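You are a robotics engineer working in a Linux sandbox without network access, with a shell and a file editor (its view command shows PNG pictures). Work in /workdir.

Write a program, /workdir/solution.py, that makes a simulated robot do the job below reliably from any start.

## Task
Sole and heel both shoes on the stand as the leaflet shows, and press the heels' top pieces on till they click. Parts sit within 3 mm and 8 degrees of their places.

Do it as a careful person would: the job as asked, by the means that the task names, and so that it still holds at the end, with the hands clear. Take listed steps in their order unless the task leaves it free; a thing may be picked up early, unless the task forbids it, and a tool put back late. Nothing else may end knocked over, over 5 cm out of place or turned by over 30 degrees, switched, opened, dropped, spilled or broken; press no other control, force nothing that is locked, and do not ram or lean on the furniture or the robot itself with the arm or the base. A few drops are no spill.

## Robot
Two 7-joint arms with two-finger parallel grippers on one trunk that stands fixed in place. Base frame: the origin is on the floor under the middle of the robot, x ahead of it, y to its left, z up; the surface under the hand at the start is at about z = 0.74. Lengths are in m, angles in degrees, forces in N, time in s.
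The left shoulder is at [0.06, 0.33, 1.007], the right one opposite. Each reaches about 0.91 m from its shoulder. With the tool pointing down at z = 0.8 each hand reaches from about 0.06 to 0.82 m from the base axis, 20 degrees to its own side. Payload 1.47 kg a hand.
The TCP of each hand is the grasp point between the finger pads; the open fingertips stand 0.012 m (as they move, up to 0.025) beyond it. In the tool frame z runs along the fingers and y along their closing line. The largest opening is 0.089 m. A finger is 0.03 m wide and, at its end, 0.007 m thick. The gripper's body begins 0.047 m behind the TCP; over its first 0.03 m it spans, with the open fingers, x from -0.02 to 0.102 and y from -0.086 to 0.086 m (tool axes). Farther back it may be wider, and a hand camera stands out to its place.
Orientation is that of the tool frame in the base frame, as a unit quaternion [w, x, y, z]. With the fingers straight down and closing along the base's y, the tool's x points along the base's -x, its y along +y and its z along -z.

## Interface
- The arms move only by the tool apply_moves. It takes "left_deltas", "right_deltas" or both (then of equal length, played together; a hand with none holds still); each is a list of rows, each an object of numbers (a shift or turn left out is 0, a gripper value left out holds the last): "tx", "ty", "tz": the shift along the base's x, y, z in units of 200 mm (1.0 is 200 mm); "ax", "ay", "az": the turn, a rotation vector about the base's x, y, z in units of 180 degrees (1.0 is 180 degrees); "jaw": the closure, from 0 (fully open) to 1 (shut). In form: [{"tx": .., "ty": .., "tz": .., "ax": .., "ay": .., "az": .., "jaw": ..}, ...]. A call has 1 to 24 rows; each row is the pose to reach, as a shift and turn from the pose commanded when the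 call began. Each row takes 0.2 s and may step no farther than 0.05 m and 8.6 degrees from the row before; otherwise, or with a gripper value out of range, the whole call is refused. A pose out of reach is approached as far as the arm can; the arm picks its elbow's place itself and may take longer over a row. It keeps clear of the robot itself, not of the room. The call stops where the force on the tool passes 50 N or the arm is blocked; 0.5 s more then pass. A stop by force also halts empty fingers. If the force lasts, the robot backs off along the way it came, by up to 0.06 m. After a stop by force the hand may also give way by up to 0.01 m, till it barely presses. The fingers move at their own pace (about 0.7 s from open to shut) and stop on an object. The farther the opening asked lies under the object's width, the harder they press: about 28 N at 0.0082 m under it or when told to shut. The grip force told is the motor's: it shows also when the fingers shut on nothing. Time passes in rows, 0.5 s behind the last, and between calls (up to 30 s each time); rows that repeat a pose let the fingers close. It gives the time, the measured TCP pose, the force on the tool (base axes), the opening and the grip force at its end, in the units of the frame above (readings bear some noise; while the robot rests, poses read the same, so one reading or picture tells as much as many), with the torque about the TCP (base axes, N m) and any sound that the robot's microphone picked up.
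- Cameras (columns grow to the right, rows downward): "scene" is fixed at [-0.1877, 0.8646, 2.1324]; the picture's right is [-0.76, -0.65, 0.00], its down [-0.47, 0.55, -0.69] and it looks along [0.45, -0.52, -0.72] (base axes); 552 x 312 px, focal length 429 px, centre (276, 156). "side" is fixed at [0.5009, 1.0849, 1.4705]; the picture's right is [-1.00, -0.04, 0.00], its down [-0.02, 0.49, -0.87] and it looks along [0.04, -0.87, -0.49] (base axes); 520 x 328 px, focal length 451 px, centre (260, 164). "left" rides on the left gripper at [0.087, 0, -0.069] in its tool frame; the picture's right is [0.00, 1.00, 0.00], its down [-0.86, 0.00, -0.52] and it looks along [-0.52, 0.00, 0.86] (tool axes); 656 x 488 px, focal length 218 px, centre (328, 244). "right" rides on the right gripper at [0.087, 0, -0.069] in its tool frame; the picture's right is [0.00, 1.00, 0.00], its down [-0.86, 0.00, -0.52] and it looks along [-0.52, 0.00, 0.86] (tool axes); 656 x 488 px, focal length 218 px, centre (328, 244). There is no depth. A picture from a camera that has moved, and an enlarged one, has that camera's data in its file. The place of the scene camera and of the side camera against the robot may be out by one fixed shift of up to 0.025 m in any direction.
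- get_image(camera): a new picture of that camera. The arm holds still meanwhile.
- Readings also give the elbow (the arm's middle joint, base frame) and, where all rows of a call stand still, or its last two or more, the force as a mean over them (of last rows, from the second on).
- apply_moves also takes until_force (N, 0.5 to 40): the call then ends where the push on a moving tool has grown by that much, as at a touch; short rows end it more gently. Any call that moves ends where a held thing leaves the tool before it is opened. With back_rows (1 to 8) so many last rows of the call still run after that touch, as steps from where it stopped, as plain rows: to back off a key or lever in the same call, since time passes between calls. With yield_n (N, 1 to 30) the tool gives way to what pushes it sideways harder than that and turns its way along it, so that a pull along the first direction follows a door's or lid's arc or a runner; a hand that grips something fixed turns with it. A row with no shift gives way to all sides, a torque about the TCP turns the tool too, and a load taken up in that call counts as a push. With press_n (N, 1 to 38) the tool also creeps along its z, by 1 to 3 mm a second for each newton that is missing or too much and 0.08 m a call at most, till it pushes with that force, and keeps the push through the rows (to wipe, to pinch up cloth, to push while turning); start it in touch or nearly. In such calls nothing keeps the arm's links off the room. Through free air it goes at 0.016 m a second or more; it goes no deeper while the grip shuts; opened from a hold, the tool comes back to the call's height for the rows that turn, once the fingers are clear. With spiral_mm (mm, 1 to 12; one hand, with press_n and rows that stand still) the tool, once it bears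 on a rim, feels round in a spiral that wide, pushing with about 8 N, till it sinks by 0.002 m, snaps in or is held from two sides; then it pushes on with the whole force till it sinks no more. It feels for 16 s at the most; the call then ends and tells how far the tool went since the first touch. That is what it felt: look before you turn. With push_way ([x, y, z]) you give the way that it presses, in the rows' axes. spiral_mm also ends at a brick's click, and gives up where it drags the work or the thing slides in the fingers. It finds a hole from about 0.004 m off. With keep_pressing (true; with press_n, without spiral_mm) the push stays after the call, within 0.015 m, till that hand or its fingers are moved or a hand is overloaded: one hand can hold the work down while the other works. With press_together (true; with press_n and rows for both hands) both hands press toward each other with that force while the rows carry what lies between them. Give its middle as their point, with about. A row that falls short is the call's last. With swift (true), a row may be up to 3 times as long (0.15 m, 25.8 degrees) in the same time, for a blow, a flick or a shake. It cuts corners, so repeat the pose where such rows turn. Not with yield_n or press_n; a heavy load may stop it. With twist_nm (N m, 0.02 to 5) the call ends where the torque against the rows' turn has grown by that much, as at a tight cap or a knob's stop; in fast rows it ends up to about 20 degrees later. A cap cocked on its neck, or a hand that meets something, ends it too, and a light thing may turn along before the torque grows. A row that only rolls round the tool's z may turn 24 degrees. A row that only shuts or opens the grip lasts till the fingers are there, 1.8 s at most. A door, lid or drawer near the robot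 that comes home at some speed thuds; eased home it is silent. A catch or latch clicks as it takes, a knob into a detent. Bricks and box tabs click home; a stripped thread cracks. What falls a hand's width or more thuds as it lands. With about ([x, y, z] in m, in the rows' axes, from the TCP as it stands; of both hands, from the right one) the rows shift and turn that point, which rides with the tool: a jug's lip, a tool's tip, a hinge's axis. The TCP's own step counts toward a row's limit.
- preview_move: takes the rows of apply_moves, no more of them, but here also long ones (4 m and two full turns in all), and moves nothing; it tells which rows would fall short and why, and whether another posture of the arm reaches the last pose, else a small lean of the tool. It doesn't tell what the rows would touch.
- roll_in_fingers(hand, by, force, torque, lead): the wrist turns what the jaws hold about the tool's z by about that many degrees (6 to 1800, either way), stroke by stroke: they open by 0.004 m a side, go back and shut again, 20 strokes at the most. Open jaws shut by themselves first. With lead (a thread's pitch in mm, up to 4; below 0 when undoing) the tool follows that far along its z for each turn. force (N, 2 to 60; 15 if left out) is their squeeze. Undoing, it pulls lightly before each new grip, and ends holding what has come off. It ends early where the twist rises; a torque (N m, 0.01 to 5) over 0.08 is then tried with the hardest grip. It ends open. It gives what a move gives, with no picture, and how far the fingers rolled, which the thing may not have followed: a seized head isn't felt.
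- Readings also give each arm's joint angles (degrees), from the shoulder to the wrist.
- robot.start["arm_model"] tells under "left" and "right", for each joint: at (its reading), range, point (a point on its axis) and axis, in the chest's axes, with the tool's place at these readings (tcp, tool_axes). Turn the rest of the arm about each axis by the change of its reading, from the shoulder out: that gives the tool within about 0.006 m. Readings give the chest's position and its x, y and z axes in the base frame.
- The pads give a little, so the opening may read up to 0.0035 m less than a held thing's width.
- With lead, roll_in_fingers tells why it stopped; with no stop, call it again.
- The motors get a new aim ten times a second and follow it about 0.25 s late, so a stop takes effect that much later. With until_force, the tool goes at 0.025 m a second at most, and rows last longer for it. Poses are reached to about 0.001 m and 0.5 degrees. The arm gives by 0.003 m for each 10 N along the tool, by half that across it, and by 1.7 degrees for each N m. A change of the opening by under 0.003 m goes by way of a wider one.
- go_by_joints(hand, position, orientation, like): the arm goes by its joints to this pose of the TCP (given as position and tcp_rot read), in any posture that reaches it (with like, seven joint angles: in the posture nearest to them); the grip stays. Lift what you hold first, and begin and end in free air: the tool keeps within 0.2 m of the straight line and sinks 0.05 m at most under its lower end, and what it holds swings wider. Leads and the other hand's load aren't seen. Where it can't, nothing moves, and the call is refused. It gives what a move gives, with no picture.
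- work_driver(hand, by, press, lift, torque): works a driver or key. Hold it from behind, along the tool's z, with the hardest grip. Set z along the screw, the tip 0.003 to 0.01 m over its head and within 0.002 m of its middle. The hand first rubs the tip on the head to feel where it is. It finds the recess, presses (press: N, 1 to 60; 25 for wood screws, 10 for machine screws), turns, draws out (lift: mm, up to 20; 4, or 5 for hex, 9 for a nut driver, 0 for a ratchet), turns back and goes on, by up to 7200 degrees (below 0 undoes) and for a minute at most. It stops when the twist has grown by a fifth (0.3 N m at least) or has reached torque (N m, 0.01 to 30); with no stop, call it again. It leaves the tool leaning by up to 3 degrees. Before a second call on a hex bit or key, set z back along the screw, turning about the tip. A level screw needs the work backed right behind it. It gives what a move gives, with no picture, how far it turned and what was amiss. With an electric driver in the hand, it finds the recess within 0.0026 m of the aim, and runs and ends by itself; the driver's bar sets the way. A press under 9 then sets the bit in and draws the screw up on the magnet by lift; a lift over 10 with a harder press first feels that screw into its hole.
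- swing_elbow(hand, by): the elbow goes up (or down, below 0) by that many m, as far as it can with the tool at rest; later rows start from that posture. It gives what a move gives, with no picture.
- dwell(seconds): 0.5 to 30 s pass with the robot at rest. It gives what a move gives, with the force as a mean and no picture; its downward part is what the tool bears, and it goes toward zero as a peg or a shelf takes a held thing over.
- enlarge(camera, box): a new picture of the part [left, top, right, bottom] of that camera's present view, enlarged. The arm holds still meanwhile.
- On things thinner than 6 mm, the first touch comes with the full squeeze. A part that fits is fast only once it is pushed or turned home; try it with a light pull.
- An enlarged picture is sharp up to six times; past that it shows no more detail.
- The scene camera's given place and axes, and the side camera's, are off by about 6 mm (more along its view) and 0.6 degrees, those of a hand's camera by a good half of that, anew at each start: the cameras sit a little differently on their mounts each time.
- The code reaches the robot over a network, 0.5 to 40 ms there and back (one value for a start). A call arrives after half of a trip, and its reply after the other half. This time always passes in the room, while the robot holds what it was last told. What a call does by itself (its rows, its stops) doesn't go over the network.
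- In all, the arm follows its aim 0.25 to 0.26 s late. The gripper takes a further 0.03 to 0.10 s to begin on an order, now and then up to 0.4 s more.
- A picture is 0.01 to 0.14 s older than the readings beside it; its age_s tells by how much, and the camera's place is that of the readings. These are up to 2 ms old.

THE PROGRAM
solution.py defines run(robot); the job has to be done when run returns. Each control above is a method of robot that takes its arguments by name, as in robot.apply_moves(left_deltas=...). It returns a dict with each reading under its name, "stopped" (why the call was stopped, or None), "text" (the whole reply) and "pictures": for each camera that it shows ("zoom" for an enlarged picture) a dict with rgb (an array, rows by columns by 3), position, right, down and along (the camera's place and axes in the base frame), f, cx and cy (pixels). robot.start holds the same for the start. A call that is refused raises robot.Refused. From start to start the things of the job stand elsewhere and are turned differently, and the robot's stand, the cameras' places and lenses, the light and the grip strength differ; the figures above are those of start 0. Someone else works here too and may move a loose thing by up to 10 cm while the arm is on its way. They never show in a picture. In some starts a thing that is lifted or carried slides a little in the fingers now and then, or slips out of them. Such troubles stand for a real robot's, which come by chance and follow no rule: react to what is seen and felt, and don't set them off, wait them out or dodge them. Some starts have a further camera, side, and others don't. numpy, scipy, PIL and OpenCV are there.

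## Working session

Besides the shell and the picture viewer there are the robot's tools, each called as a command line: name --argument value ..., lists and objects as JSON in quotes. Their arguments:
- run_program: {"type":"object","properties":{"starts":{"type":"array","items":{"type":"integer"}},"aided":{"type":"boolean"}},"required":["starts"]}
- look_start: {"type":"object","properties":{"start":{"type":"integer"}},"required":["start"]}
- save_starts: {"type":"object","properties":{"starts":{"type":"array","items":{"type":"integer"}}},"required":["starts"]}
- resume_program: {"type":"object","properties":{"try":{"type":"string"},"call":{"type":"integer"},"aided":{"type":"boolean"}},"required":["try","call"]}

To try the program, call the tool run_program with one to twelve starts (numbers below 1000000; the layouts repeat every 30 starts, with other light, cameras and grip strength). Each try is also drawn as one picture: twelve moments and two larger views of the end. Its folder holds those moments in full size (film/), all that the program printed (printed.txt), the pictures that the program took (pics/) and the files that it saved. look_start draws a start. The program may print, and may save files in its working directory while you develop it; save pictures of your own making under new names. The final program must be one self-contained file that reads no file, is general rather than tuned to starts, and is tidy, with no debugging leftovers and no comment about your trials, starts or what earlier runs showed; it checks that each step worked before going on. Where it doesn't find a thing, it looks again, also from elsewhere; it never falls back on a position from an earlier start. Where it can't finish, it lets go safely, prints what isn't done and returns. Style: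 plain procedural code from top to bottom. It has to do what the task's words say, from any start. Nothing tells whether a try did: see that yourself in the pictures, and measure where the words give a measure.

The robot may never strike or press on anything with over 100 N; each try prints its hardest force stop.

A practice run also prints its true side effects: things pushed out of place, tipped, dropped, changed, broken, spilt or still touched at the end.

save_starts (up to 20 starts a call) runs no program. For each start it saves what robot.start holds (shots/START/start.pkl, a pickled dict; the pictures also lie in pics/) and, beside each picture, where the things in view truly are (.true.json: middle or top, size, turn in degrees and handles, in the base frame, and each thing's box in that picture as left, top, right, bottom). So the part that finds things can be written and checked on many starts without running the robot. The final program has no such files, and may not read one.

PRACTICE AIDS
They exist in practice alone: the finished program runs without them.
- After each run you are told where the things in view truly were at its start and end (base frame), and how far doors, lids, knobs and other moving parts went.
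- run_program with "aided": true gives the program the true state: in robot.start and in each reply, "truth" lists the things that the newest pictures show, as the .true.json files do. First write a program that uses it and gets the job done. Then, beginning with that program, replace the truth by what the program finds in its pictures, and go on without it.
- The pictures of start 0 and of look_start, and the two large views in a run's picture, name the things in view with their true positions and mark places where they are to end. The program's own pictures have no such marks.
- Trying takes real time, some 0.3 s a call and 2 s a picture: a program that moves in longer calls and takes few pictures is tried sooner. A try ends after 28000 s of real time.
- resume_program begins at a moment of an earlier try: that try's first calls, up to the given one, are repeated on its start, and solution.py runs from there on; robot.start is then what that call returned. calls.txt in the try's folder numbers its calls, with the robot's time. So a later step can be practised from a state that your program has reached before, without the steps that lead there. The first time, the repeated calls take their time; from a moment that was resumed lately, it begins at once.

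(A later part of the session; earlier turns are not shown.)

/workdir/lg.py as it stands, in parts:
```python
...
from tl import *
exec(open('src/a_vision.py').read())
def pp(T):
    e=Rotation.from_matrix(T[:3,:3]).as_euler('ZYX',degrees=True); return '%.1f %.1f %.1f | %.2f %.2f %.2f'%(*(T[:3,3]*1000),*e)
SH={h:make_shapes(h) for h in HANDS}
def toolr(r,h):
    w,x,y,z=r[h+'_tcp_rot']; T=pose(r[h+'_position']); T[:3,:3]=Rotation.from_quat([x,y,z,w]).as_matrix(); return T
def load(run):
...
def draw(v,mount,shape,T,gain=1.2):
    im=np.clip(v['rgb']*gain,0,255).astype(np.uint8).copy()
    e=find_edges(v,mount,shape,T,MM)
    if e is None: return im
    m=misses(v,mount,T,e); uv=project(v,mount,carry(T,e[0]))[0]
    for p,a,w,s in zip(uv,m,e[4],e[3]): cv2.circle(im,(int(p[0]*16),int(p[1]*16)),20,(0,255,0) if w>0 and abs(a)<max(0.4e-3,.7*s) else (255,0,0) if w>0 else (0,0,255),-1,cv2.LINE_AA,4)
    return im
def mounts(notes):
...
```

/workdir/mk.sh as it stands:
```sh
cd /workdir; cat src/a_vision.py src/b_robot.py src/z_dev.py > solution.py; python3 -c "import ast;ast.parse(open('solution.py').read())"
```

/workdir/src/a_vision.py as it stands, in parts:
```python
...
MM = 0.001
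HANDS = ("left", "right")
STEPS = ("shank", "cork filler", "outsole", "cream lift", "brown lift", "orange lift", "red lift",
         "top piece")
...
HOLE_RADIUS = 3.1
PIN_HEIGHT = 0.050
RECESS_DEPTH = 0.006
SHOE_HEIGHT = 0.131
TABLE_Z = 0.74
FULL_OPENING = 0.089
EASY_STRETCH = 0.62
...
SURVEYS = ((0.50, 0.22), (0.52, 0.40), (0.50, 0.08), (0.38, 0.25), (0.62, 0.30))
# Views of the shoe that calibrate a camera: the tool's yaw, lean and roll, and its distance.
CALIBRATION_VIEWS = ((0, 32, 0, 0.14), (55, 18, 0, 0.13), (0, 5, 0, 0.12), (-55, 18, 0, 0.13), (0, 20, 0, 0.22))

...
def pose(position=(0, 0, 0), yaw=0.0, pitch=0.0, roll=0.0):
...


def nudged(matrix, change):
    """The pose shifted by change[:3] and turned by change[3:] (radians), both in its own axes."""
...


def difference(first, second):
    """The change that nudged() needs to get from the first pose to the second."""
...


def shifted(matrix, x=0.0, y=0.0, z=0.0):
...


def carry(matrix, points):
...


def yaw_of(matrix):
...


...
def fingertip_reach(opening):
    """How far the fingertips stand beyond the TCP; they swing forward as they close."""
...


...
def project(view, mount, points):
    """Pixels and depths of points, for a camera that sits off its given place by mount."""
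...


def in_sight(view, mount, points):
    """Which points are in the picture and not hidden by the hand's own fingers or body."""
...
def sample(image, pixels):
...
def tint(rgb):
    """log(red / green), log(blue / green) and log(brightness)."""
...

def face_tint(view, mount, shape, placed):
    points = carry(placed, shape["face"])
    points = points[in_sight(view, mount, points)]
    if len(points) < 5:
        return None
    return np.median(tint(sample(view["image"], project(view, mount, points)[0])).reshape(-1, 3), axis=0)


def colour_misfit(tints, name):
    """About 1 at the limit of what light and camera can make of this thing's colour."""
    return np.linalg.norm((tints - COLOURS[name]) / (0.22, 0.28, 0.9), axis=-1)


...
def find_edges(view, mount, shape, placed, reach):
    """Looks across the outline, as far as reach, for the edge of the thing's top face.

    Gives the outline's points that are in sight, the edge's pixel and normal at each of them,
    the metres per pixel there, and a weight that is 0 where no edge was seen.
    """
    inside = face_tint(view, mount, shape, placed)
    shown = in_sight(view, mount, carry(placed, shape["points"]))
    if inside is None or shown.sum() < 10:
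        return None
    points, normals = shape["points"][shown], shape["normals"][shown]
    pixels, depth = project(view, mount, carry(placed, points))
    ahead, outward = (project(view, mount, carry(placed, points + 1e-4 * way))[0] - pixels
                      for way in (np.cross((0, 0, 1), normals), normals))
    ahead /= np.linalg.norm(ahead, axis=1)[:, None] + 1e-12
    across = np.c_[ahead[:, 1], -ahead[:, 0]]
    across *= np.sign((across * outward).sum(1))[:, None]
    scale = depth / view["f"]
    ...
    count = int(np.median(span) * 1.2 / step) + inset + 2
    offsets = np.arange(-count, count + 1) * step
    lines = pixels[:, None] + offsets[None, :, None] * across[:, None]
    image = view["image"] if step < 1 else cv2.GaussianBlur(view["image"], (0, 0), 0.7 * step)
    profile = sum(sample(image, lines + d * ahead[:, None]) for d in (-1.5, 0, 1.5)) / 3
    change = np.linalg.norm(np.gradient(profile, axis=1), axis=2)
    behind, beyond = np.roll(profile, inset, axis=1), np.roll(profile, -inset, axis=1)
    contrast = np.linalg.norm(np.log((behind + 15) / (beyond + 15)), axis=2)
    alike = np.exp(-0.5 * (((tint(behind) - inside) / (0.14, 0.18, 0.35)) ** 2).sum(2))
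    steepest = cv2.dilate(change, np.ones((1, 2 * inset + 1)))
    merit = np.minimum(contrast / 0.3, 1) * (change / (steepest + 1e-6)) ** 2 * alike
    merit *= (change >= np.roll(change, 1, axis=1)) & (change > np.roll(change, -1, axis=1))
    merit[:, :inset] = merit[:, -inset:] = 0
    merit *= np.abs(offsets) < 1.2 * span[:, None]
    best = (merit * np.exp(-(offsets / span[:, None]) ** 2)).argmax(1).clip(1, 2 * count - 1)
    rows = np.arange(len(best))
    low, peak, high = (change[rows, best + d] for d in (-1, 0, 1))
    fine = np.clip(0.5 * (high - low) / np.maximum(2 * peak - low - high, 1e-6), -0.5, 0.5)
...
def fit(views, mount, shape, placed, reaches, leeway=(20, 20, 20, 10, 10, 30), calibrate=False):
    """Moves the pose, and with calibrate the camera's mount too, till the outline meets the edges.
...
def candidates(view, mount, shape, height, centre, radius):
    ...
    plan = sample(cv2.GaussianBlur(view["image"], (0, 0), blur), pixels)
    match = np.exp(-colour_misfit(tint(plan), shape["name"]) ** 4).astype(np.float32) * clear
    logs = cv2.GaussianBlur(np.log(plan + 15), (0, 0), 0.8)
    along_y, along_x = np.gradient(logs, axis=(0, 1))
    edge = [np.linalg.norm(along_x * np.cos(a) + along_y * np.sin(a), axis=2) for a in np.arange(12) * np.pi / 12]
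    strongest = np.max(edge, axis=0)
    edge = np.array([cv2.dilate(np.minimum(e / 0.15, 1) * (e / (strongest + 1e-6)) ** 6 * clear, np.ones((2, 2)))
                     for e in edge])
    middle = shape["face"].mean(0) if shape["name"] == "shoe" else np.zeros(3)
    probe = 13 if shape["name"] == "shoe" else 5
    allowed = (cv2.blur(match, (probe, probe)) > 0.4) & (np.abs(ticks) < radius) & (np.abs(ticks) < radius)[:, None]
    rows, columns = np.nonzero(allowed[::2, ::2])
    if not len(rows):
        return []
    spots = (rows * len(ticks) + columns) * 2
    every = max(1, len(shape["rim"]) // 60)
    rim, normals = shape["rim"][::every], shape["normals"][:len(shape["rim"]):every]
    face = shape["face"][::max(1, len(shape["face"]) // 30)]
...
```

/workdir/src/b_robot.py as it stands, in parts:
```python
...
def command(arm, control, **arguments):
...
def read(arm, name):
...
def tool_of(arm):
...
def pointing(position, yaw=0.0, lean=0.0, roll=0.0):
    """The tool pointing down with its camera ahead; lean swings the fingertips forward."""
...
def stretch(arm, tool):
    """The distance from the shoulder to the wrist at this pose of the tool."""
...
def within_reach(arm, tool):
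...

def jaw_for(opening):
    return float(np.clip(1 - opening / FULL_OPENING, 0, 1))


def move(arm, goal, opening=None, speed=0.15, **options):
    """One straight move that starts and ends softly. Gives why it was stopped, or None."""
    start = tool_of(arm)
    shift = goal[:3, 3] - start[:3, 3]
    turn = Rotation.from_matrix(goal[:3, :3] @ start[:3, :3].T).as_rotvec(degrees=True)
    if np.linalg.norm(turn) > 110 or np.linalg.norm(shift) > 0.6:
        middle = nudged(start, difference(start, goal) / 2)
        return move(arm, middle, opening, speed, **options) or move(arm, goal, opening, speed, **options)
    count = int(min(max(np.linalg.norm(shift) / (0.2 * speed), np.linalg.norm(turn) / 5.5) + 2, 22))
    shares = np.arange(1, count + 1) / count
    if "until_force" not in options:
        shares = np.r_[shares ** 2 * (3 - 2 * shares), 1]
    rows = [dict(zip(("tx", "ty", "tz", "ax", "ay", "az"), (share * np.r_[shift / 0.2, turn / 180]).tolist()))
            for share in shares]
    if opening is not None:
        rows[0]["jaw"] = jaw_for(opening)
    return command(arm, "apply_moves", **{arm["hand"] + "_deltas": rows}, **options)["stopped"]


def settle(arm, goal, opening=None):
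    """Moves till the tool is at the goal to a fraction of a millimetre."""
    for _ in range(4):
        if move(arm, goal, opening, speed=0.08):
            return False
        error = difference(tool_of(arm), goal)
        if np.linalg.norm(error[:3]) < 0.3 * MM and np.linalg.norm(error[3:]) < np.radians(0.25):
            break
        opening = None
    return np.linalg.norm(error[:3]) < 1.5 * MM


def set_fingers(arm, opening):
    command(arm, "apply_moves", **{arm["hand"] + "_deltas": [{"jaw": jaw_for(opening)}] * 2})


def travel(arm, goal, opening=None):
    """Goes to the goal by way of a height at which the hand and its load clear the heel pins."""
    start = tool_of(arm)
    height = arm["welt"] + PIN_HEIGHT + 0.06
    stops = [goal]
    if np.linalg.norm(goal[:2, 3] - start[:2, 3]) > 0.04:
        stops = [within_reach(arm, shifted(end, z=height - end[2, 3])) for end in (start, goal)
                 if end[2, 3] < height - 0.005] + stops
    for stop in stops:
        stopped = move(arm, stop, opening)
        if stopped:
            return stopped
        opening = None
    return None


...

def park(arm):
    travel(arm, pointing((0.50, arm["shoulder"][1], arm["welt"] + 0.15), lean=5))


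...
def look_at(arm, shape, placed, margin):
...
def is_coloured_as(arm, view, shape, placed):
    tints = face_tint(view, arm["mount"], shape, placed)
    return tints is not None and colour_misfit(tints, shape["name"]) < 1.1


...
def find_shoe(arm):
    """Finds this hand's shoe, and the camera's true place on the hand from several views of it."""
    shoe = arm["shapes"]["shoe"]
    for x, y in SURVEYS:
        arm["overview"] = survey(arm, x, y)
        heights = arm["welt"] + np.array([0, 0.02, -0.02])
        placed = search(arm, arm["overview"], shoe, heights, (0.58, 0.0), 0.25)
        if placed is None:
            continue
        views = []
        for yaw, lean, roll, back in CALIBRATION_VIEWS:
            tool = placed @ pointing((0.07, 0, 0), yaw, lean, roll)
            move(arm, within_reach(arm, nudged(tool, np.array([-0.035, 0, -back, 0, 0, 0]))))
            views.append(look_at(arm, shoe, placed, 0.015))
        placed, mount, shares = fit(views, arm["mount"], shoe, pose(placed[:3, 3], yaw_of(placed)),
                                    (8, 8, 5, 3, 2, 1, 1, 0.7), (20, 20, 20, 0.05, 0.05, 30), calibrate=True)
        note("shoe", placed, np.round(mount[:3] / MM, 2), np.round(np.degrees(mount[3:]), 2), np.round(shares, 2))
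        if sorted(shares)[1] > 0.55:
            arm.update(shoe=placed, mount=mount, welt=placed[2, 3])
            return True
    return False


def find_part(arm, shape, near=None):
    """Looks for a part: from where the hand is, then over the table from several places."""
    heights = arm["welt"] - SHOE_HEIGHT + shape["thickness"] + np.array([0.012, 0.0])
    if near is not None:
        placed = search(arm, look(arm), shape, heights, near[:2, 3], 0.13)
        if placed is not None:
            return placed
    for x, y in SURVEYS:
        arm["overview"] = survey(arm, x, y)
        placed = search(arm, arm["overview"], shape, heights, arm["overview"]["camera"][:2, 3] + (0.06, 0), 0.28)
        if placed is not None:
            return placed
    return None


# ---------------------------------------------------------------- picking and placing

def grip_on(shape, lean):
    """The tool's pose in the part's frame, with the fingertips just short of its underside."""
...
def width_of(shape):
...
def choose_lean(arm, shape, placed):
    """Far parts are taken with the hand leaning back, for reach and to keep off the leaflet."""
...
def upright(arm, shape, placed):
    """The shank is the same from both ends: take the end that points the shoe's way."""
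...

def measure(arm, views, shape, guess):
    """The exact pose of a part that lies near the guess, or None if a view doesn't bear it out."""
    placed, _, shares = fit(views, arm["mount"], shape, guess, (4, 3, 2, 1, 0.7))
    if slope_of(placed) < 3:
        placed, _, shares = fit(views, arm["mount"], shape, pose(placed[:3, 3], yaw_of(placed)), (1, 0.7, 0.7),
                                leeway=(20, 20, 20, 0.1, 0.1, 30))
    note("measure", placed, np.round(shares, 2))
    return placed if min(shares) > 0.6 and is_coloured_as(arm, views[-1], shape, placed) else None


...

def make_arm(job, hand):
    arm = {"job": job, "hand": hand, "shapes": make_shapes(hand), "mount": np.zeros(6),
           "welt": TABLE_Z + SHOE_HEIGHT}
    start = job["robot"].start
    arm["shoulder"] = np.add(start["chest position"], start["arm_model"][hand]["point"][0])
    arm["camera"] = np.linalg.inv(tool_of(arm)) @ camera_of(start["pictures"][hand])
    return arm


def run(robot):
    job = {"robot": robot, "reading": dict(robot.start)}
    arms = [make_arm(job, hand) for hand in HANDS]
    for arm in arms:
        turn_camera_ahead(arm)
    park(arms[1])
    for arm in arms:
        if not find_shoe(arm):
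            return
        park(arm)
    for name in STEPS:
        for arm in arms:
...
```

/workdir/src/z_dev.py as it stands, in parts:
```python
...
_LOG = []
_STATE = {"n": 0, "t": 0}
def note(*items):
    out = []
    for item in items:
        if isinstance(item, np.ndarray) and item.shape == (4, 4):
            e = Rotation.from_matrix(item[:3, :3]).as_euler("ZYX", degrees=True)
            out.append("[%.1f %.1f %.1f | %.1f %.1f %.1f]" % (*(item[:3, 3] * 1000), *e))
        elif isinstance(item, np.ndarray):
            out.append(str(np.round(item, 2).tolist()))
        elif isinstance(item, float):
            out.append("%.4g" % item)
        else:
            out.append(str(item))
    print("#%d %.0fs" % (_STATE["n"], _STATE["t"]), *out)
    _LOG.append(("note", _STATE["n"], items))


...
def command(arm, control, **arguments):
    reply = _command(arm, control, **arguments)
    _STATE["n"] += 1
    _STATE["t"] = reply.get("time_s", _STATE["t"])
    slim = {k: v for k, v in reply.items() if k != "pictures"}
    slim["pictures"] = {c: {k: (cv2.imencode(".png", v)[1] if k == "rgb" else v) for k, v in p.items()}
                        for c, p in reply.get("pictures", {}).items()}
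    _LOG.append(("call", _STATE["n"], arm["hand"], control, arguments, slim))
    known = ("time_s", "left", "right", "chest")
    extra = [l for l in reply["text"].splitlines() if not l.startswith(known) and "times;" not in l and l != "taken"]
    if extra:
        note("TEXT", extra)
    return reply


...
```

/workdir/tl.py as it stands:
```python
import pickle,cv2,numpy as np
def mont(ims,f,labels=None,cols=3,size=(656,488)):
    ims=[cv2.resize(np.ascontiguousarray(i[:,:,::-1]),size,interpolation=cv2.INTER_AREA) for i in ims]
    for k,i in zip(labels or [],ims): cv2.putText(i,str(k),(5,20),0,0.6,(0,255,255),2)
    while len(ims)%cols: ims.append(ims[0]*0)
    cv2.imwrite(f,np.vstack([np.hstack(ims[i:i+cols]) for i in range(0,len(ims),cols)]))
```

```bash
cd /workdir && python3 - <<'E'
from lg import *
V,N,C=load(9)
for n,(h,c,a,r) in C.items():
    if c=='apply_moves': print(n,h,r['time_s'],len(a[h+'_deltas']),pp(toolr(r,h)),r[h+'_joint angles'])
st=pickle.load(open('shots/6/start.pkl','rb'))
print(st['arm_model']['left'])
print(C[44][3]['text']); print(C[43][3]['text'])
E
```

```text
1 left 3.1 11 395.4 549.4 1127.8 | -0.23 0.00 -179.89 [-31.1, -14.0, -1.7, 105.2, -0.5, 88.7, -33.0]
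2 right 5.8 11 395.6 -240.0 1045.9 | -0.46 0.34 -179.89 [25.4, -25.8, -8.5, 128.4, -3.6, 77.4, 18.9]
3 right 7.7 7 500.2 -329.8 1022.4 | 0.34 -5.04 179.98 [20.7, -12.0, -19.0, 121.0, -4.4, 65.3, 3.2]
4 left 11.0 14 497.8 219.5 1068.4 | 0.12 -25.07 179.97 [-21.5, -28.4, 32.7, 131.6, 13.7, 48.5, 4.5]
6 left 16.2 12 558.2 -23.0 969.8 | -0.28 -31.33 178.89 [-14.4, 22.9, 61.6, 108.5, -57.3, 48.0, 76.2]
8 left 19.4 13 583.7 -58.3 979.9 | 54.56 -17.23 179.78 [20.5, 47.6, 44.9, 56.0, -47.6, 92.8, 111.0]
10 left 22.6 13 614.5 -25.5 983.0 | -0.31 -4.13 179.09 [2.1, 48.7, 58.8, 62.6, -42.7, 84.4, 51.4]
12 left 25.7 13 619.3 35.6 979.6 | -55.25 -18.45 178.99 [-31.2, 49.4, 80.1, 91.8, -47.5, 62.9, -2.2]
14 left 28.9 13 553.4 -23.0 1063.7 | -0.15 -19.45 178.86 [-15.7, 27.9, 71.6, 88.8, -43.1, 71.5, 60.9]
16 left 33.0 14 499.9 330.9 1019.3 | 0.00 -5.04 180.00 [-94.2, 42.4, 114.0, 118.6, -41.0, 79.2, 32.4]
17 right 34.7 6 500.1 -217.0 1070.3 | 0.12 -25.29 179.97 [25.1, -23.1, -6.8, 131.0, -13.9, 48.5, 25.3]
19 right 38.7 7 558.7 -150.3 970.1 | 0.15 -31.47 -179.68 [22.0, -4.4, -0.6, 132.8, -26.9, 24.1, 43.0]
21 right 41.9 13 620.1 -207.0 984.4 | 54.70 -18.27 -179.73 [16.5, 10.5, -9.2, 105.5, 19.1, 53.2, -57.2]
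23 right 45.0 13 618.2 -145.8 985.9 | 0.44 -4.70 -179.44 [29.4, 19.0, -12.8, 91.0, 3.5, 65.8, 15.7]
25 right 48.2 13 619.9 -87.6 985.9 | -54.81 -17.60 179.79 [47.5, 27.3, -23.6, 81.8, -7.2, 70.6, 83.6]
27 right 51.4 13 555.5 -149.3 1064.1 | -0.08 -19.81 -179.52 [44.7, -5.3, -21.2, 112.6, -11.3, 54.4, 28.4]
29 right 54.4 9 500.1 -329.4 1020.6 | 0.35 -5.16 179.87 [38.8, -14.1, -35.2, 121.3, -9.3, 65.4, 7.2]
30 left 58.1 12 791.3 328.0 981.3 | 5.65 -17.16 -179.81 [-28.4, 56.7, 63.6, 56.7, -56.3, 74.2, 26.9]
31 left 59.9 6 791.0 332.5 879.3 | 5.80 -16.81 179.95 [-32.6, 62.0, 61.1, 67.0, -61.1, 63.3, 31.7]
33 left 61.4 4 791.3 325.5 820.8 | 5.34 -17.96 179.97 [-32.8, 65.8, 58.5, 70.6, -65.9, 56.5, 35.2]
35 left 62.9 4 787.3 324.8 805.0 | 5.14 -21.19 -178.16 [-33.7, 64.6, 55.8, 75.8, -70.3, 51.1, 40.6]
36 left 64.0 3 789.2 324.7 803.7 | 5.14 -21.08 -178.16 [-33.3, 64.9, 55.7, 75.1, -70.2, 51.2, 40.4]
37 left 65.1 3 789.5 326.1 803.5 | 4.58 -21.06 -178.28 [-33.5, 65.1, 55.8, 75.1, -70.1, 51.0, 39.5]
38 left 66.2 3 788.9 326.8 804.0 | 4.95 -20.86 -177.76 [-33.1, 64.9, 55.5, 74.8, -70.0, 51.7, 40.0]
39 left 67.3 2 788.9 327.3 787.2 | 5.02 -21.19 -178.14 [-33.0, 66.1, 54.3, 75.1, -70.9, 49.5, 40.7]
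40 left 68.5 2 788.9 327.6 787.0 | 5.02 -21.08 -178.13 [-33.0, 66.1, 54.3, 75.1, -70.9, 49.5, 40.7]
41 left 70.2 6 788.1 325.0 817.7 | 5.02 -21.19 -178.14 [-33.5, 63.1, 55.7, 75.7, -68.5, 51.6, 39.7]
42 left 72.3 8 788.1 324.9 982.3 | 5.02 -21.08 -178.13 [-32.7, 53.6, 64.3, 65.8, -58.8, 68.1, 31.1]
43 left 75.8 15 660.0 -26.6 978.7 | 0.36 -18.19 179.94 [-2.0, 50.9, 64.3, 68.6, -60.0, 75.2, 58.3]
{'at': [-54.04, -14.71, 17.42, 105.13, 4.35, 88.95, 142.77], 'range': [[-175.0, 175.0], [-116.0, 118.0], [-175.0, 175.0], [-3.0, 181.0], [-175.0, 175.0], [-95.0, 178.0], [-175.0, 175.0]], 'point': [[0.06, 0.33, 0.0], [0.06, 0.33, 0.0], [0.0163, 0.2698, 0.2834], [0.0575, 0.2998, 0.2961], [0.3348, 0.5032, 0.367], [0.3348, 0.5032, 0.367], [0.3953, 0.5491, 0.27]], 'axis': [[0.0, 0.0, -1.0], [-0.8094, 0.5872, 0.0], [0.1491, 0.2055, -0.9672], [-0.6023, 0.7947, 0.076], [-0.796, -0.605, 0.0185], [-0.6051, 0.7961, 0.0002], [0.0003, 0.0, 1.0]], 'slides': [False, False, False, False, False, False, False], 'tcp': [0.3953, 0.5492, 0.1202], 'tool_axes': [[-1.0, -0.0001, 0.0003], [-0.0001, 1.0, 0.0], [-0.0003, 0.0, -1.0]]}
3.09 times; it has an f, cx and cy of its own
time_s: 75.8
left_position: [0.66, -0.0266, 0.9787]
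left_tcp_rot: [0.0, 0.987, 0.003, 0.158]
left_contact_force: [0.4, -0.9, -0.1]
left_moment: [0.03, 0.0, 0.02]
left_grip_width: 0.0147
left_finger_force: 28.1
left_joint angles: [-2.0, 50.9, 64.3, 68.6, -60.0, 75.2, 58.3]
left_elbow: [0.3029, 0.2927, 1.1749]
right_position: [0.5002, -0.3292, 1.0206]
right_tcp_rot: [0.001, 0.999, 0.003, 0.045]
right_contact_force: [-0.4, -0.7, -0.2]
right_moment: [0.03, -0.02, 0.04]
right_grip_width: 0.089
right_finger_force: 0.0
right_joint angles: [38.8, -14.1, -35.2, 121.3, -9.3, 65.4, 7.3]
right_elbow: [0.0545, -0.3726, 1.3029]
left joints allow a turn about the tool's z of: [230.0, -120.0]
chest position: [-0.0, 0.0002, 1.0069]
chest axes: [[1.0, 0.0, 0.0], [0.0, 1.0, 0.0], [0.0, 0.0, 1.0]]
```

```bash
cd /workdir && python3 - <<'E'
s=open('src/a_vision.py').read()
old=s[s.index('def face_tint('):s.index('def colour_misfit')]
new='''def face_tints(view, mount, shape, placed):
    """The points of the top face that are in sight, and their tints."""
    points = shape["face"][in_sight(view, mount, carry(placed, shape["face"]))]
    if len(points) < 5:
        return None, None
    return points, tint(sample(view["image"], project(view, mount, carry(placed, points))[0])).reshape(-1, 3)


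'''
s=s.replace(old,new)
s=s.replace('''    inside = face_tint(view, mount, shape, placed)
    shown = in_sight(view, mount, carry(placed, shape["points"]))
    if inside is None or shown.sum() < 10:
''','''    face, tints = face_tints(view, mount, shape, placed)
    shown = in_sight(view, mount, carry(placed, shape["points"]))
    if face is None or shown.sum() < 10:
''')
s=s.replace('''    alike = np.exp(-0.5 * (((tint(behind) - inside) / (0.14, 0.18, 0.35)) ** 2).sum(2))
''','''    usual = np.median(tints, axis=0)
    unlike = tint(behind) - usual
    # Shadows cross the face, so the brightness may also be that of the face nearby.
    nearby = tints[cKDTree(face).query(points)[1], 2:] - usual[2]
    unlike[..., 2] -= np.clip(unlike[..., 2], np.minimum(nearby, 0), np.maximum(nearby, 0))
    alike = np.exp(-0.5 * ((unlike / (0.14, 0.18, 0.35)) ** 2).sum(2))
''')
s=s.replace('''    middle = shape["face"].mean(0) if shape["name"] == "shoe" else np.zeros(3)
''','')
open('src/a_vision.py','w').write(s)
E
cat > t4.py <<'E'
from lg import *
V,N,C=load(9); M=mounts(N); m=M['left'][0]; sh=SH['left']['shank']
P=[n[1][1] for n in N if isinstance(n[1][0],str) and n[1][0]=='measure'][-1]
held=np.linalg.inv(toolr(C[40][3],'left'))@P
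v=V[44]; ims=[]
for lee in ((3,2,1,1,3,5),(3,3,3,3,5,5)):
    T,_,s=fit([v],m,sh,v['read']@held,(3,2,1,.7,.7),leeway=lee); print(pp(T),s); ims.append(draw(v,m,sh,T))
for k in (32,34):
    T,_,s=fit([V[k]],m,sh,pose(P[:3,3],yaw_of(P)),(3,2,1,.7,.7),leeway=(20,20,20,.1,.1,30)); print(pp(T),s); ims.append(draw(V[k],m,sh,T))
mont(ims,'v/a.png',cols=2)
E
python3 t4.py
```

```text
663.7 -28.0 954.1 | 0.09 -0.20 -0.03 [0.6952380952380952]
662.9 -27.6 952.0 | -0.72 1.66 -0.01 [0.8554216867469879]
792.6 326.8 759.3 | 5.46 -0.00 -0.00 [1.0]
792.5 327.3 759.3 | 5.49 -0.00 -0.00 [1.0]
```

View /workdir/v/a.png

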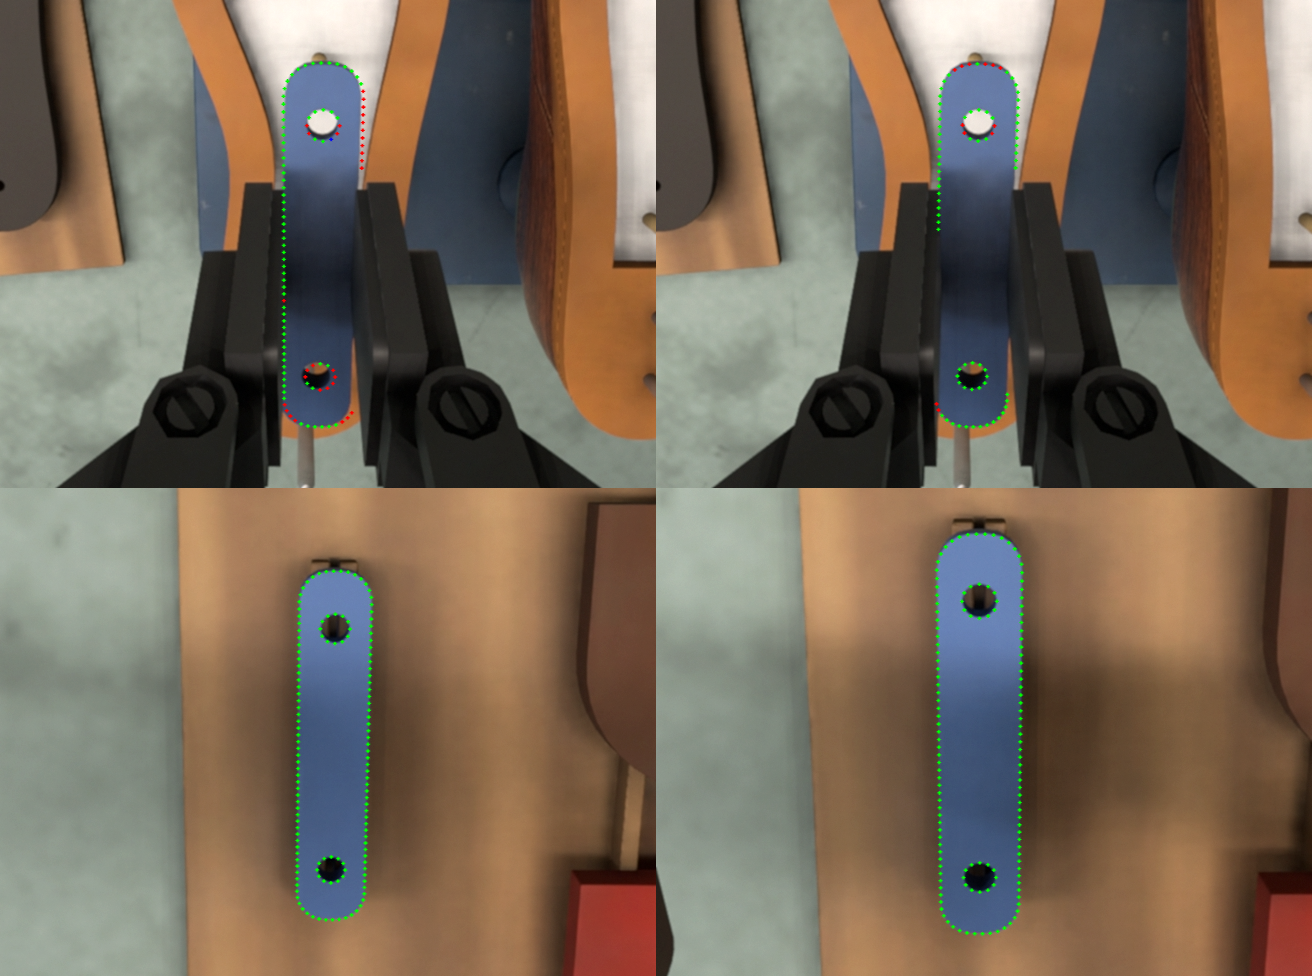

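```bash
cd /workdir && python3 - <<'E'
s=open('src/b_robot.py').read()

# move with rest rows
s=s.replace('''def move(arm, goal, opening=None, speed=0.15, **options):
    """One straight move that starts and ends softly. Gives why it was stopped, or None."""''','''def move(arm, goal, opening=None, speed=0.15, rest=1, **options):
    """One straight move, then rest rows of standing still. Gives why it was stopped, or None."""''')
s=s.replace('''        return move(arm, middle, opening, speed, **options) or move(arm, goal, opening, speed, **options)
    count = int(min(max(np.linalg.norm(shift) / (0.2 * speed), np.linalg.norm(turn) / 5.5) + 2, 22))
    shares = np.arange(1, count + 1) / count
    if "until_force" not in options:
        shares = np.r_[shares ** 2 * (3 - 2 * shares), 1]
''','''        return move(arm, middle, opening, speed, 0) or move(arm, goal, opening, speed, rest)
    count = int(min(max(np.linalg.norm(shift) / (0.2 * speed), np.linalg.norm(turn) / 5.5) + 2, 21))
    shares = np.arange(1, count + 1) / count
    if "until_force" not in options:
        shares = np.r_[shares ** 2 * (3 - 2 * shares), np.ones(rest)]
''')
old=s[s.index('def settle('):s.index('def set_fingers')]
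s=s.replace(old,'''def sink(arm, goal, heights):
    """Comes down toward the goal in short steps, each of which mends the error of the one before."""
    for height in heights:
        stopped = move(arm, shifted(goal, z=height), speed=0.05)
        note("  sink", height / MM, (tool_of(arm)[:3, 3] - shifted(goal, z=height)[:3, 3]) / MM,
             np.degrees(difference(goal, tool_of(arm))[3:]), read(arm, "contact_force"))
        if stopped:
            return stopped
    return None


def rise(arm, height, opening=None):
    return move(arm, shifted(tool_of(arm), z=height), opening, speed=0.05)


''')
s=s.replace('''    for stop in stops:
        stopped = move(arm, stop, opening)
''','''    for stop in stops:
        stopped = move(arm, stop, opening, rest=3 if stop is goal else 0)
''')
s=s.replace('''    travel(arm, pointing((0.50, arm["shoulder"][1], arm["welt"] + 0.15), lean=5))
''','''    travel(arm, pointing((0.52, arm["shoulder"][1], arm["welt"] + 0.15), lean=10), FULL_OPENING)
    raise_elbow(arm)
''')
s=s.replace('''def park(arm):''','''def raise_elbow(arm):
    try:
        command(arm, "swing_elbow", hand=arm["hand"], by=0.3)
    except arm["job"]["robot"].Refused:
        pass


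def park(arm):''')
s=s.replace('''    tints = face_tint(view, arm["mount"], shape, placed)
    return tints is not None and colour_misfit(tints, shape["name"]) < 1.1
''','''    _, tints = face_tints(view, arm["mount"], shape, placed)
    return tints is not None and colour_misfit(np.median(tints, axis=0), shape["name"]) < 1.1
''')
old=s[s.index('        views = []\n        for yaw'):s.index('def find_part')]
s=s.replace(old,'''        views = []
        for yaw, lean, back in CALIBRATION_VIEWS:
            tool = placed @ pointing((0.07, 0, 0), yaw, lean)
            move(arm, within_reach(arm, nudged(tool, np.array([-0.035, 0, -back, 0, 0, 0]))), rest=3)
            views.append(look_at(arm, shoe, placed, 0.015))
        placed, mount, shares = fit(views, arm["mount"], shoe, pose(placed[:3, 3], yaw_of(placed)),
                                    (8, 8, 5, 3, 2, 1), (20, 20, 20, 0.05, 0.05, 30), calibrate=True)
        note("first", placed, np.round(mount[:3] / MM, 2), np.round(np.degrees(mount[3:]), 2), np.round(shares, 2))
        welt = feel_welt(arm, placed) if sorted(shares)[1] > 0.55 else None
        if welt is not None:
            placed, mount, shares = fit(views, mount, shoe, shifted(placed, z=welt - placed[2, 3]),
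                                        (2, 1, 1, 0.7), (20, 20, 0.02, 0.05, 0.05, 30), calibrate=True)
            note("shoe", placed, np.round(mount[:3] / MM, 2), np.round(np.degrees(mount[3:]), 2), np.round(shares, 2))
            arm.update(shoe=placed, mount=mount, welt=welt)
            return True
    return False


def feel_welt(arm, shoe):
    """The height of the welt, from a light touch on the floor of the recess."""
    tool = shoe @ pointing((0.135, 0, fingertip_reach(0) - RECESS_DEPTH))
    if travel(arm, shifted(tool, z=0.05), 0) or sink(arm, tool, (0.006,)):
        return None
    touched = move(arm, shifted(tool, z=-0.006), speed=0.005, until_force=3)
    pressed_in = 0.3 * MM * read(arm, "contact_force")[2]
    welt = shoe[2, 3] + tool_of(arm)[2, 3] - tool[2, 3]
    note("touch", touched, welt, read(arm, "contact_force"), tool_of(arm), read(arm, "joint angles"))
    rise(arm, 0.04)
    return welt if touched else None


''')
old=s[s.index('def measure('):s.index('def make_arm')]
s=s.replace(old,'''def measure(arm, shape, guess, margin):
    """The exact pose of a part that lies near the guess, or None if the picture doesn't bear it out."""
    view = look_at(arm, shape, guess, margin)
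    placed, _, (share,) = fit([view], arm["mount"], shape, guess, (5, 4, 3, 2, 1, 0.7), (20, 20, 10, 0.1, 0.1, 30))
    note("measure", placed, share)
    return placed if share > 0.6 and is_coloured_as(arm, view, shape, placed) else None


def pick(arm, shape, placed):
    """Takes up the part that was seen at this pose. Gives its pose in the tool's frame, or None."""
    placed = upright(arm, shape, pose(placed[:3, 3], yaw_of(placed)))
    grip, width = grip_on(shape, choose_lean(arm, shape, placed)), width_of(shape)
    if travel(arm, within_reach(arm, shifted(placed @ grip, z=0.08)), FULL_OPENING):
        return None
    placed = measure(arm, shape, placed, 0.015)
    if placed is None or move(arm, shifted(placed @ grip, z=0.03), rest=3):
        return None
    placed = measure(arm, shape, placed, 0.008)
    if placed is None:
        return None
    set_fingers(arm, width + 0.012)
    stopped = sink(arm, placed @ grip, (0.018, 0.009)) or move(arm, placed @ grip, speed=0.015, until_force=5)
    note("down", stopped, (tool_of(arm) - placed @ grip)[:3, 3] / MM, read(arm, "grip_width"), read(arm, "joint angles"))
    if not stopped:
        set_fingers(arm, 0)
    held = np.linalg.inv(tool_of(arm)) @ placed
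    note("grip", width, read(arm, "grip_width"), read(arm, "finger_force"), read(arm, "contact_force"))
    if stopped or abs(read(arm, "grip_width") - width) > 0.005:
        set_fingers(arm, width + 0.012)
        held = None
    rise(arm, 0.03)
    return held


def see_in_hand(arm, shape, held):
    """Measures how the part sits in the fingers."""
    tool = tool_of(arm)
    view = look_at(arm, shape, tool @ held, 0.012)
    placed, _, (share,) = fit([view], arm["mount"], shape, tool @ held, (4, 3, 2, 1, 0.7, 0.7),
                              leeway=(5, 3, 2, 1, 3, 5))
    change = difference(tool @ held, placed)
    note("in hand", np.round(change[:3] / MM, 2), np.round(np.degrees(change[3:]), 2), share, read(arm, "grip_width"), placed)
    return np.linalg.inv(tool) @ placed if share > 0.6 else None


def entry_heights(shape):
    """How far over its seat the part's underside meets the pins, the pegs or the welt."""
    underside = shape["seat"][2, 3] - shape["thickness"]
    tips = {"shank": [PEG_HEIGHT], "cork filler": [0.0], "outsole": [PIN_HEIGHT, PEG_HEIGHT]}
    return [tip - underside for tip in tips.get(shape["name"], [PIN_HEIGHT])]


def place(arm, shape, held):
    seat = arm["shoe"] @ shape["seat"]
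    entries = entry_heights(shape)
    stopped = travel(arm, shifted(seat @ np.linalg.inv(held), z=entries[0] + 0.02))
    note("travel", stopped, read(arm, "joint angles"))
    held = see_in_hand(arm, shape, held)
    if held is None:
        return False
    goal = seat @ np.linalg.inv(held)
    last = 0.0035 if shape["name"] in STEPS[:2] else -0.001
    sink(arm, goal, entries[0] + np.array([0.012, 0.007, 0.003]))
    for entry in entries:
        if entry != entries[0]:
            sink(arm, goal, entry + np.array([0.007, 0.003]))
        stopped = move(arm, shifted(goal, z=max(entry - 0.006, last)), speed=0.005, until_force=6)
        note("enter", stopped, (tool_of(arm) @ held - seat)[:3, 3] / MM, read(arm, "contact_force"))
        if stopped:
            break
    if not stopped and entry - 0.006 > last:
        stopped = move(arm, shifted(goal, z=last), speed=0.012, until_force=10)
        note("set", stopped, (tool_of(arm) @ held - seat)[:3, 3] / MM, read(arm, "contact_force"))
    set_fingers(arm, width_of(shape) + 0.012)
    rise(arm, 0.02)
    return True


def check(arm, shape):
    seat = arm["shoe"] @ shape["seat"]
    move(arm, within_reach(arm, shifted(tool_of(arm), z=0.04)), FULL_OPENING, rest=3)
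    placed = measure(arm, shape, seat, 0.012)
    if placed is not None:
        change = difference(seat, placed)
        note("check", np.round(change[:3] / MM, 2), np.round(np.degrees(change[3:]), 2))
    return placed


def press(arm, shape):
    seat = arm["shoe"] @ shape["seat"]
    tool = seat @ pointing((0, 0, fingertip_reach(0)))
    move(arm, shifted(tool, z=0.02), 0, rest=3)
    sink(arm, tool, (0.010,))
    note("touch", move(arm, shifted(tool, z=-0.003), speed=0.005, until_force=4), (tool_of(arm) - tool)[:3, 3] / MM)
    for force in (10, 18, 26, 34):
        reply = command(arm, "apply_moves", **{arm["hand"] + "_deltas": [{}] * 6}, press_n=force)
        note("press", force, (tool_of(arm) - tool)[:3, 3] / MM, read(arm, "contact_force"), sorted(reply))
    rise(arm, 0.02)


''')
s=s.replace('''    pressed_in = 0.3 * MM * read(arm, "contact_force")[2]
''','')
open('src/b_robot.py','w').write(s)
s=open('src/a_vision.py').read()
s=s.replace('''# Views of the shoe that calibrate a camera: the tool's yaw, lean and roll, and its distance.
CALIBRATION_VIEWS = ((0, 32, 0, 0.14), (55, 18, 0, 0.13), (0, 5, 0, 0.12), (-55, 18, 0, 0.13), (0, 20, 0, 0.22))''','''# Views of the shoe that calibrate a camera: the tool's yaw and lean, and its distance.
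CALIBRATION_VIEWS = ((0, 20, 0.22), (50, 15, 0.13), (0, 22, 0.13), (-50, 15, 0.13), (0, 5, 0.12))''')
s=s.replace("PIN_HEIGHT = 0.050\n","PIN_HEIGHT = 0.050\nPEG_HEIGHT = 0.007\n")
open('src/a_vision.py','w').write(s)
s=open('src/z_dev.py').read()
s=s.replace('''    known = (''','''    if "truth" in reply and control == "enlarge":
        cam = np.array(reply["pictures"]["zoom"]["position"])
        tr = reply["truth"]
        tr = tr["things"] if isinstance(tr, dict) else tr
        key = _STATE.get("part", "xx").split()[0].replace("top", "top piece")
        tr = [t for t in tr if key in t["name"]]
        if tr:
            t = min(tr, key=lambda t: np.linalg.norm(np.array(t["centre"]) - cam))
            note("   truth", t["name"], t["centre"], t["yaw"], t["tilt"], t["foot_top_z"])
    known = (''')
s=s.replace('''    out = []
''','''    out = []
    if isinstance(items[0], str) and items[0] == "=====":
        _STATE["part"] = items[2]
''',1)
s=s.replace('''def run(robot):
    try:''','''def run(robot):
    _job = {"robot": robot, "reading": dict(robot.start)}
    _LOG.append(("cams", {h: make_arm(_job, h)["camera"] for h in HANDS}))
    try:''')
open('src/z_dev.py','w').write(s)
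E
sh mk.sh
```

```text
(no output)
```

run_program --starts '[6]' --aided true

```text
start 6: the program ran to its end; ended at 155 s after 93 calls; force stops 0; side effects: none; picture: runs/011_start6/film.png
truly, at the start (base frame, m): blue shank middle [0.708, -0.517, 0.757], turned -10.0 degrees; right-foot cork filler middle [0.598, -0.499, 0.757], turned -10.0 degrees; right-foot treaded outsole middle [0.635, -0.319, 0.758], turned -10.0 degrees; cream heel lift middle [0.662, -0.427, 0.758], turned -10.0 degrees; brown heel lift middle [0.501, -0.4, 0.758], turned -10.0 degrees; orange heel lift middle [0.745, -0.442, 0.758], turned -10.0 degrees; red heel lift middle [0.584, -0.414, 0.758], turned -10.0 degrees; blue shank middle [0.793, 0.328, 0.757], turned 5.0 degrees; left-foot cork filler middle [0.682, 0.318, 0.757], turned 5.0 degrees; left-foot treaded outsole middle [0.705, 0.136, 0.758], turned 5.0 degrees; cream heel lift middle [0.659, 0.234, 0.758], turned 5.0 degrees; brown heel lift middle [0.823, 0.249, 0.758], turned 5.0 degrees; orange heel lift middle [0.579, 0.226, 0.758], turned 5.0 degrees; red heel lift middle [0.743, 0.242, 0.758], turned 5.0 degrees; black heel top piece middle [0.493, -0.48, 0.759], turned -10.0 degrees; black heel top piece middle [0.576, 0.308, 0.759], turned 5.0 degrees
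truly, at the end (base frame, m): blue shank middle [0.708, -0.517, 0.757], turned -10.0 degrees; right-foot cork filler middle [0.598, -0.499, 0.757], turned -10.0 degrees; right-foot treaded outsole middle [0.635, -0.319, 0.758], turned -10.0 degrees; cream heel lift middle [0.662, -0.427, 0.758], turned -10.0 degrees; brown heel lift middle [0.501, -0.4, 0.758], turned -10.0 degrees; orange heel lift middle [0.745, -0.442, 0.758], turned -10.0 degrees; red heel lift middle [0.584, -0.414, 0.758], turned -10.0 degrees; blue shank middle [0.793, 0.328, 0.757], turned 5.0 degrees; left-foot cork filler middle [0.682, 0.318, 0.757], turned 5.0 degrees; left-foot treaded outsole middle [0.705, 0.136, 0.758], turned 5.0 degrees; cream heel lift middle [0.659, 0.234, 0.758], turned 5.0 degrees; brown heel lift middle [0.823, 0.249, 0.758], turned 5.0 degrees; orange heel lift middle [0.579, 0.226, 0.758], turned 5.0 degrees; red heel lift middle [0.743, 0.242, 0.758], turned 5.0 degrees; black heel top piece middle [0.493, -0.48, 0.759], turned -10.0 degrees; black heel top piece middle [0.576, 0.308, 0.759], turned 5.0 degrees
#16 32s first [589.8 -25.1 870.6 | -0.0 0.0 -0.0] [-3.09, -0.62, -6.94] [-0.24, -0.09, 0.04] [0.82, 0.88, 0.83, 0.81, 0.71]
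#19 37s   sink 6 [-54.05, 29.67, 67.69] [0.12, 0.12, -0.12] [-1.3, -0.4, -0.3]
#20 38s touch None 0.9364 [0.0, 0.2, -0.2] [673.4 4.0 954.7 | 0.1 -0.1 -179.9] [21.2, 64.5, 36.0, 22.3, -32.4, 96.9, 34.3]
#34 64s first [590.1 -25.6 870.6 | 0.2 -0.0 -0.0] [-2.3, -0.32, -6.82] [-0.12, -0.13, -0.2] [0.89, 0.88, 0.87, 0.77, 0.7]
#37 68s   sink 6 [-53.61, 29.45, 64.95] [-0.23, -0.12, -0.12] [-0.9, -0.2, 0.2]
#38 69s touch None 0.9331 [0.8, -0.1, -0.6] [674.5 3.0 951.4 | 0.3 0.0 179.9] [24.1, 60.9, 15.8, 27.0, -13.7, 92.9, 31.5]
#52 91s first [589.9 -25.3 869.1 | -0.0 -0.0 -0.0] [-2.75, -1.08, -5.55] [-0.23, -0.09, 0.06] [0.82, 0.88, 0.84, 0.82, 0.72]
#55 95s   sink 6 [-52.06, 27.59, 65.01] [-0.22, 0.23, 0.1] [-0.2, 0.2, 0.0]
#56 96s touch None 0.9361 [-0.1, 0.1, 0.1] [673.8 1.4 954.4 | -0.1 -0.2 179.8] [24.5, 62.5, 17.0, 23.7, -15.0, 94.5, 31.2]
#70 120s first [590.0 -24.9 870.5 | 0.0 -0.0 -0.0] [-3.33, -0.61, -6.82] [-0.19, -0.02, 0.02] [0.86, 0.86, 0.82, 0.82, 0.73]
#73 124s   sink 6 [-52.52, 28.63, 66.29] [-0.11, 0.23, -0.08] [-0.2, 0.1, -1.0]
#74 125s touch None 0.9376 [-0.9, 0.5, -0.5] [674.2 3.9 955.9 | 0.1 -0.2 179.9] [24.7, 61.4, 14.3, 25.2, -12.5, 93.8, 30.8]
#88 150s first [589.9 -25.1 869.2 | -0.1 0.0 -0.0] [-2.66, -1.23, -5.63] [-0.24, -0.16, 0.1] [0.84, 0.85, 0.85, 0.81, 0.71]
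#91 153s   sink 6 [-53.35, 29.45, 64.91] [0.12, -0.11, 0.04] [0.6, 1.4, 0.7]
#92 154s touch None 0.9352 [-0.3, -0.4, 0.2] [672.3 2.3 953.5 | -0.2 0.1 -179.9] [25.0, 64.0, 17.4, 20.9, -15.7, 96.1, 31.0]
cpu 14.911871439
```

```bash
cd /workdir && python3 - <<'E'
s=open('src/b_robot.py').read()
s=s.replace('''def jaw_for(''','''def fingertips_on(arm, spot):
    """The tool's pose with its shut fingertips on a spot, leaning no more than its reach asks."""
    for lean in range(0, 36, 5):
        edge = 0.015 if lean else 0.0
        tool = nudged(spot @ pointing((0, 0, 0), lean=lean), np.array([edge, 0, -fingertip_reach(0), 0, 0, 0]))
        if stretch(arm, shifted(tool, z=0.05)) < EASY_STRETCH:
            break
    return tool


def jaw_for(''')
s=s.replace('''shoe @ pointing((0.135, 0, fingertip_reach(0) - RECESS_DEPTH))''','''fingertips_on(arm, shoe @ pose((0.13, 0, -RECESS_DEPTH)))''')
s=s.replace('''seat @ pointing((0, 0, fingertip_reach(0)))''','''fingertips_on(arm, seat)''')
s=s.replace('''[{}] * 6}, press_n=force)''','''[{}] * 6}, press_n=force, push_way=[0, 0, -1])''')
open('src/b_robot.py','w').write(s)
E
sh mk.sh
```

```text
(no output)
```

run_program --starts '[6]' --aided true

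```text
start 6: the program ran to its end; ended at 146 s after 84 calls; force stops 3, the hardest at 50 N; side effects: none; picture: runs/012_start6/film.png
truly, at the start (base frame, m): blue shank middle [0.708, -0.517, 0.757], turned -10.0 degrees; right-foot cork filler middle [0.598, -0.499, 0.757], turned -10.0 degrees; right-foot treaded outsole middle [0.635, -0.319, 0.758], turned -10.0 degrees; cream heel lift middle [0.662, -0.427, 0.758], turned -10.0 degrees; brown heel lift middle [0.501, -0.4, 0.758], turned -10.0 degrees; orange heel lift middle [0.745, -0.442, 0.758], turned -10.0 degrees; red heel lift middle [0.584, -0.414, 0.758], turned -10.0 degrees; blue shank middle [0.793, 0.328, 0.757], turned 5.0 degrees; left-foot cork filler middle [0.682, 0.318, 0.757], turned 5.0 degrees; left-foot treaded outsole middle [0.705, 0.136, 0.758], turned 5.0 degrees; cream heel lift middle [0.659, 0.234, 0.758], turned 5.0 degrees; brown heel lift middle [0.823, 0.249, 0.758], turned 5.0 degrees; orange heel lift middle [0.579, 0.226, 0.758], turned 5.0 degrees; red heel lift middle [0.743, 0.242, 0.758], turned 5.0 degrees; black heel top piece middle [0.493, -0.48, 0.759], turned -10.0 degrees; black heel top piece middle [0.576, 0.308, 0.759], turned 5.0 degrees
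truly, at the end (base frame, m): blue shank middle [0.708, -0.517, 0.757], turned -10.0 degrees; right-foot cork filler middle [0.598, -0.499, 0.757], turned -10.0 degrees; right-foot treaded outsole middle [0.635, -0.319, 0.758], turned -10.0 degrees; cream heel lift middle [0.662, -0.427, 0.758], turned -10.0 degrees; brown heel lift middle [0.501, -0.4, 0.758], turned -10.0 degrees; orange heel lift middle [0.745, -0.442, 0.758], turned -10.0 degrees; red heel lift middle [0.584, -0.414, 0.758], turned -10.0 degrees; blue shank middle [0.662, -0.029, 0.868], turned 0.0 degrees; left-foot cork filler middle [0.682, 0.318, 0.757], turned 5.0 degrees; left-foot treaded outsole middle [0.705, 0.136, 0.758], turned 5.0 degrees; cream heel lift middle [0.659, 0.234, 0.758], turned 5.0 degrees; brown heel lift middle [0.823, 0.249, 0.758], turned 5.0 degrees; orange heel lift middle [0.579, 0.226, 0.758], turned 5.0 degrees; red heel lift middle [0.743, 0.242, 0.758], turned 5.0 degrees; black heel top piece middle [0.493, -0.48, 0.759], turned -10.0 degrees; black heel top piece middle [0.576, 0.308, 0.759], turned 5.0 degrees
.0] [0.13, 3.38, -0.19] [-0.03, -0.2, -0.1] [0.91, 0.92, 0.88, 0.93, 0.84]
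#44 87s ===== left shank
#44 87s found [795.5 329.5 756.1 | 5.6 1.2 -0.0]
#47 93s    truth blue shank [0.793, 0.328, 0.757] 5 0 [0.754, 0.76]
#47 93s measure [792.7 327.7 760.4 | 5.3 -0.0 -0.0] 1
#49 95s    truth blue shank [0.793, 0.328, 0.757] 5 0 [0.754, 0.76]
#49 95s measure [792.5 327.7 760.2 | 5.3 -0.0 -0.0] 1
#51 98s   sink 18 [-0.66, 1.12, 0.14] [0.07, -0.18, 0.22] [-0.6, 0.7, 0.1]
#52 100s   sink 9 [-1.06, 0.02, -0.86] [-0.08, 0.05, -0.39] [0.2, 0.1, -0.5]
#53 101s down None [1.04, -0.58, -1.16] 0.0264 [-15.2, 55.4, 23.1, 73.6, -31.6, 38.9, 23.0]
#54 102s grip 0.015 0.0149 27.7 [0.9, 0.5, 0.6]
#58 111s travel None [12.4, 40.5, 31.0, 75.7, -35.8, 57.4, 51.0]
#59 111s    truth blue shank [0.663, -0.028, 0.9] 0 0 [0.897, 0.903]
#59 111s in hand [0.19, -0.79, 0.05] [-0.01, 0.06, 0.0] 0.8182 0.0149 [662.6 -27.6 903.4 | -0.2 -0.1 -0.1]
#60 112s   sink 25 [-0.83, -0.12, -1.35] [-0.12, 0.14, 0.18] [0.0, -0.1, -0.5]
#61 113s   sink 20 [-0.23, -0.42, -0.35] [0.22, -0.2, 0.23] [-0.6, -0.3, -0.9]
#62 114s   sink 16 [0.37, 0.08, -0.55] [-0.26, -0.31, -0.43] [-0.3, -0.3, -1.3]
#63 117s enter None [-0.52, -0.06, 6.67] [0.3, 0.6, 0.4]
#64 118s set None [-0.46, -0.41, 4.35] [0.2, 0.1, 0.4]
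#68 122s    truth blue shank [0.662, -0.029, 0.868] 0 0 [0.865, 0.871]
#68 122s measure [661.1 -28.9 871.3 | -0.0 -0.0 -0.0] 0.8929
#68 122s check [-0.68, 0.14, 0.17] [0.0, 0.0, 0.04]
#71 128s ===== right shank
#75 136s found [708.6 -518.4 756.6 | -9.5 0.4 0.0]
#77 140s TEXT ['stops so far: 1, the hardest at 50 N', 'stopped in row 4 (right hand): the force on the tool passed its limit at 50 N (the readings are from after the stop); the commanded pose is now the measured one']
#78 140s found [706.1 -517.5 758.1 | 170.2 0.4 0.1]
#79 143s TEXT ['stops so far: 2, the hardest at 50 N', 'stopped in row 5 (right hand): the force on the tool passed its limit at 50 N (the readings are from after the stop); the commanded pose is now the measured one']
#80 143s found [706.6 -517.5 759.5 | -9.4 -0.9 -0.1]
#81 145s TEXT ['stops so far: 2, the hardest at 50 N']
#82 145s    truth blue shank [0.708, -0.517, 0.757] -10 0 [0.754, 0.76]
#82 145s measure [707.0 -517.9 760.1 | -9.6 -0.0 -0.0] 1
#83 146s TEXT ['stops so far: 3, the hardest at 50 N', 'stopped in row 3 (right hand): the force on the tool passed its limit at 50 N (the readings are from after the stop); the commanded pose is now the measured one']
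cpu 18.43709139
```

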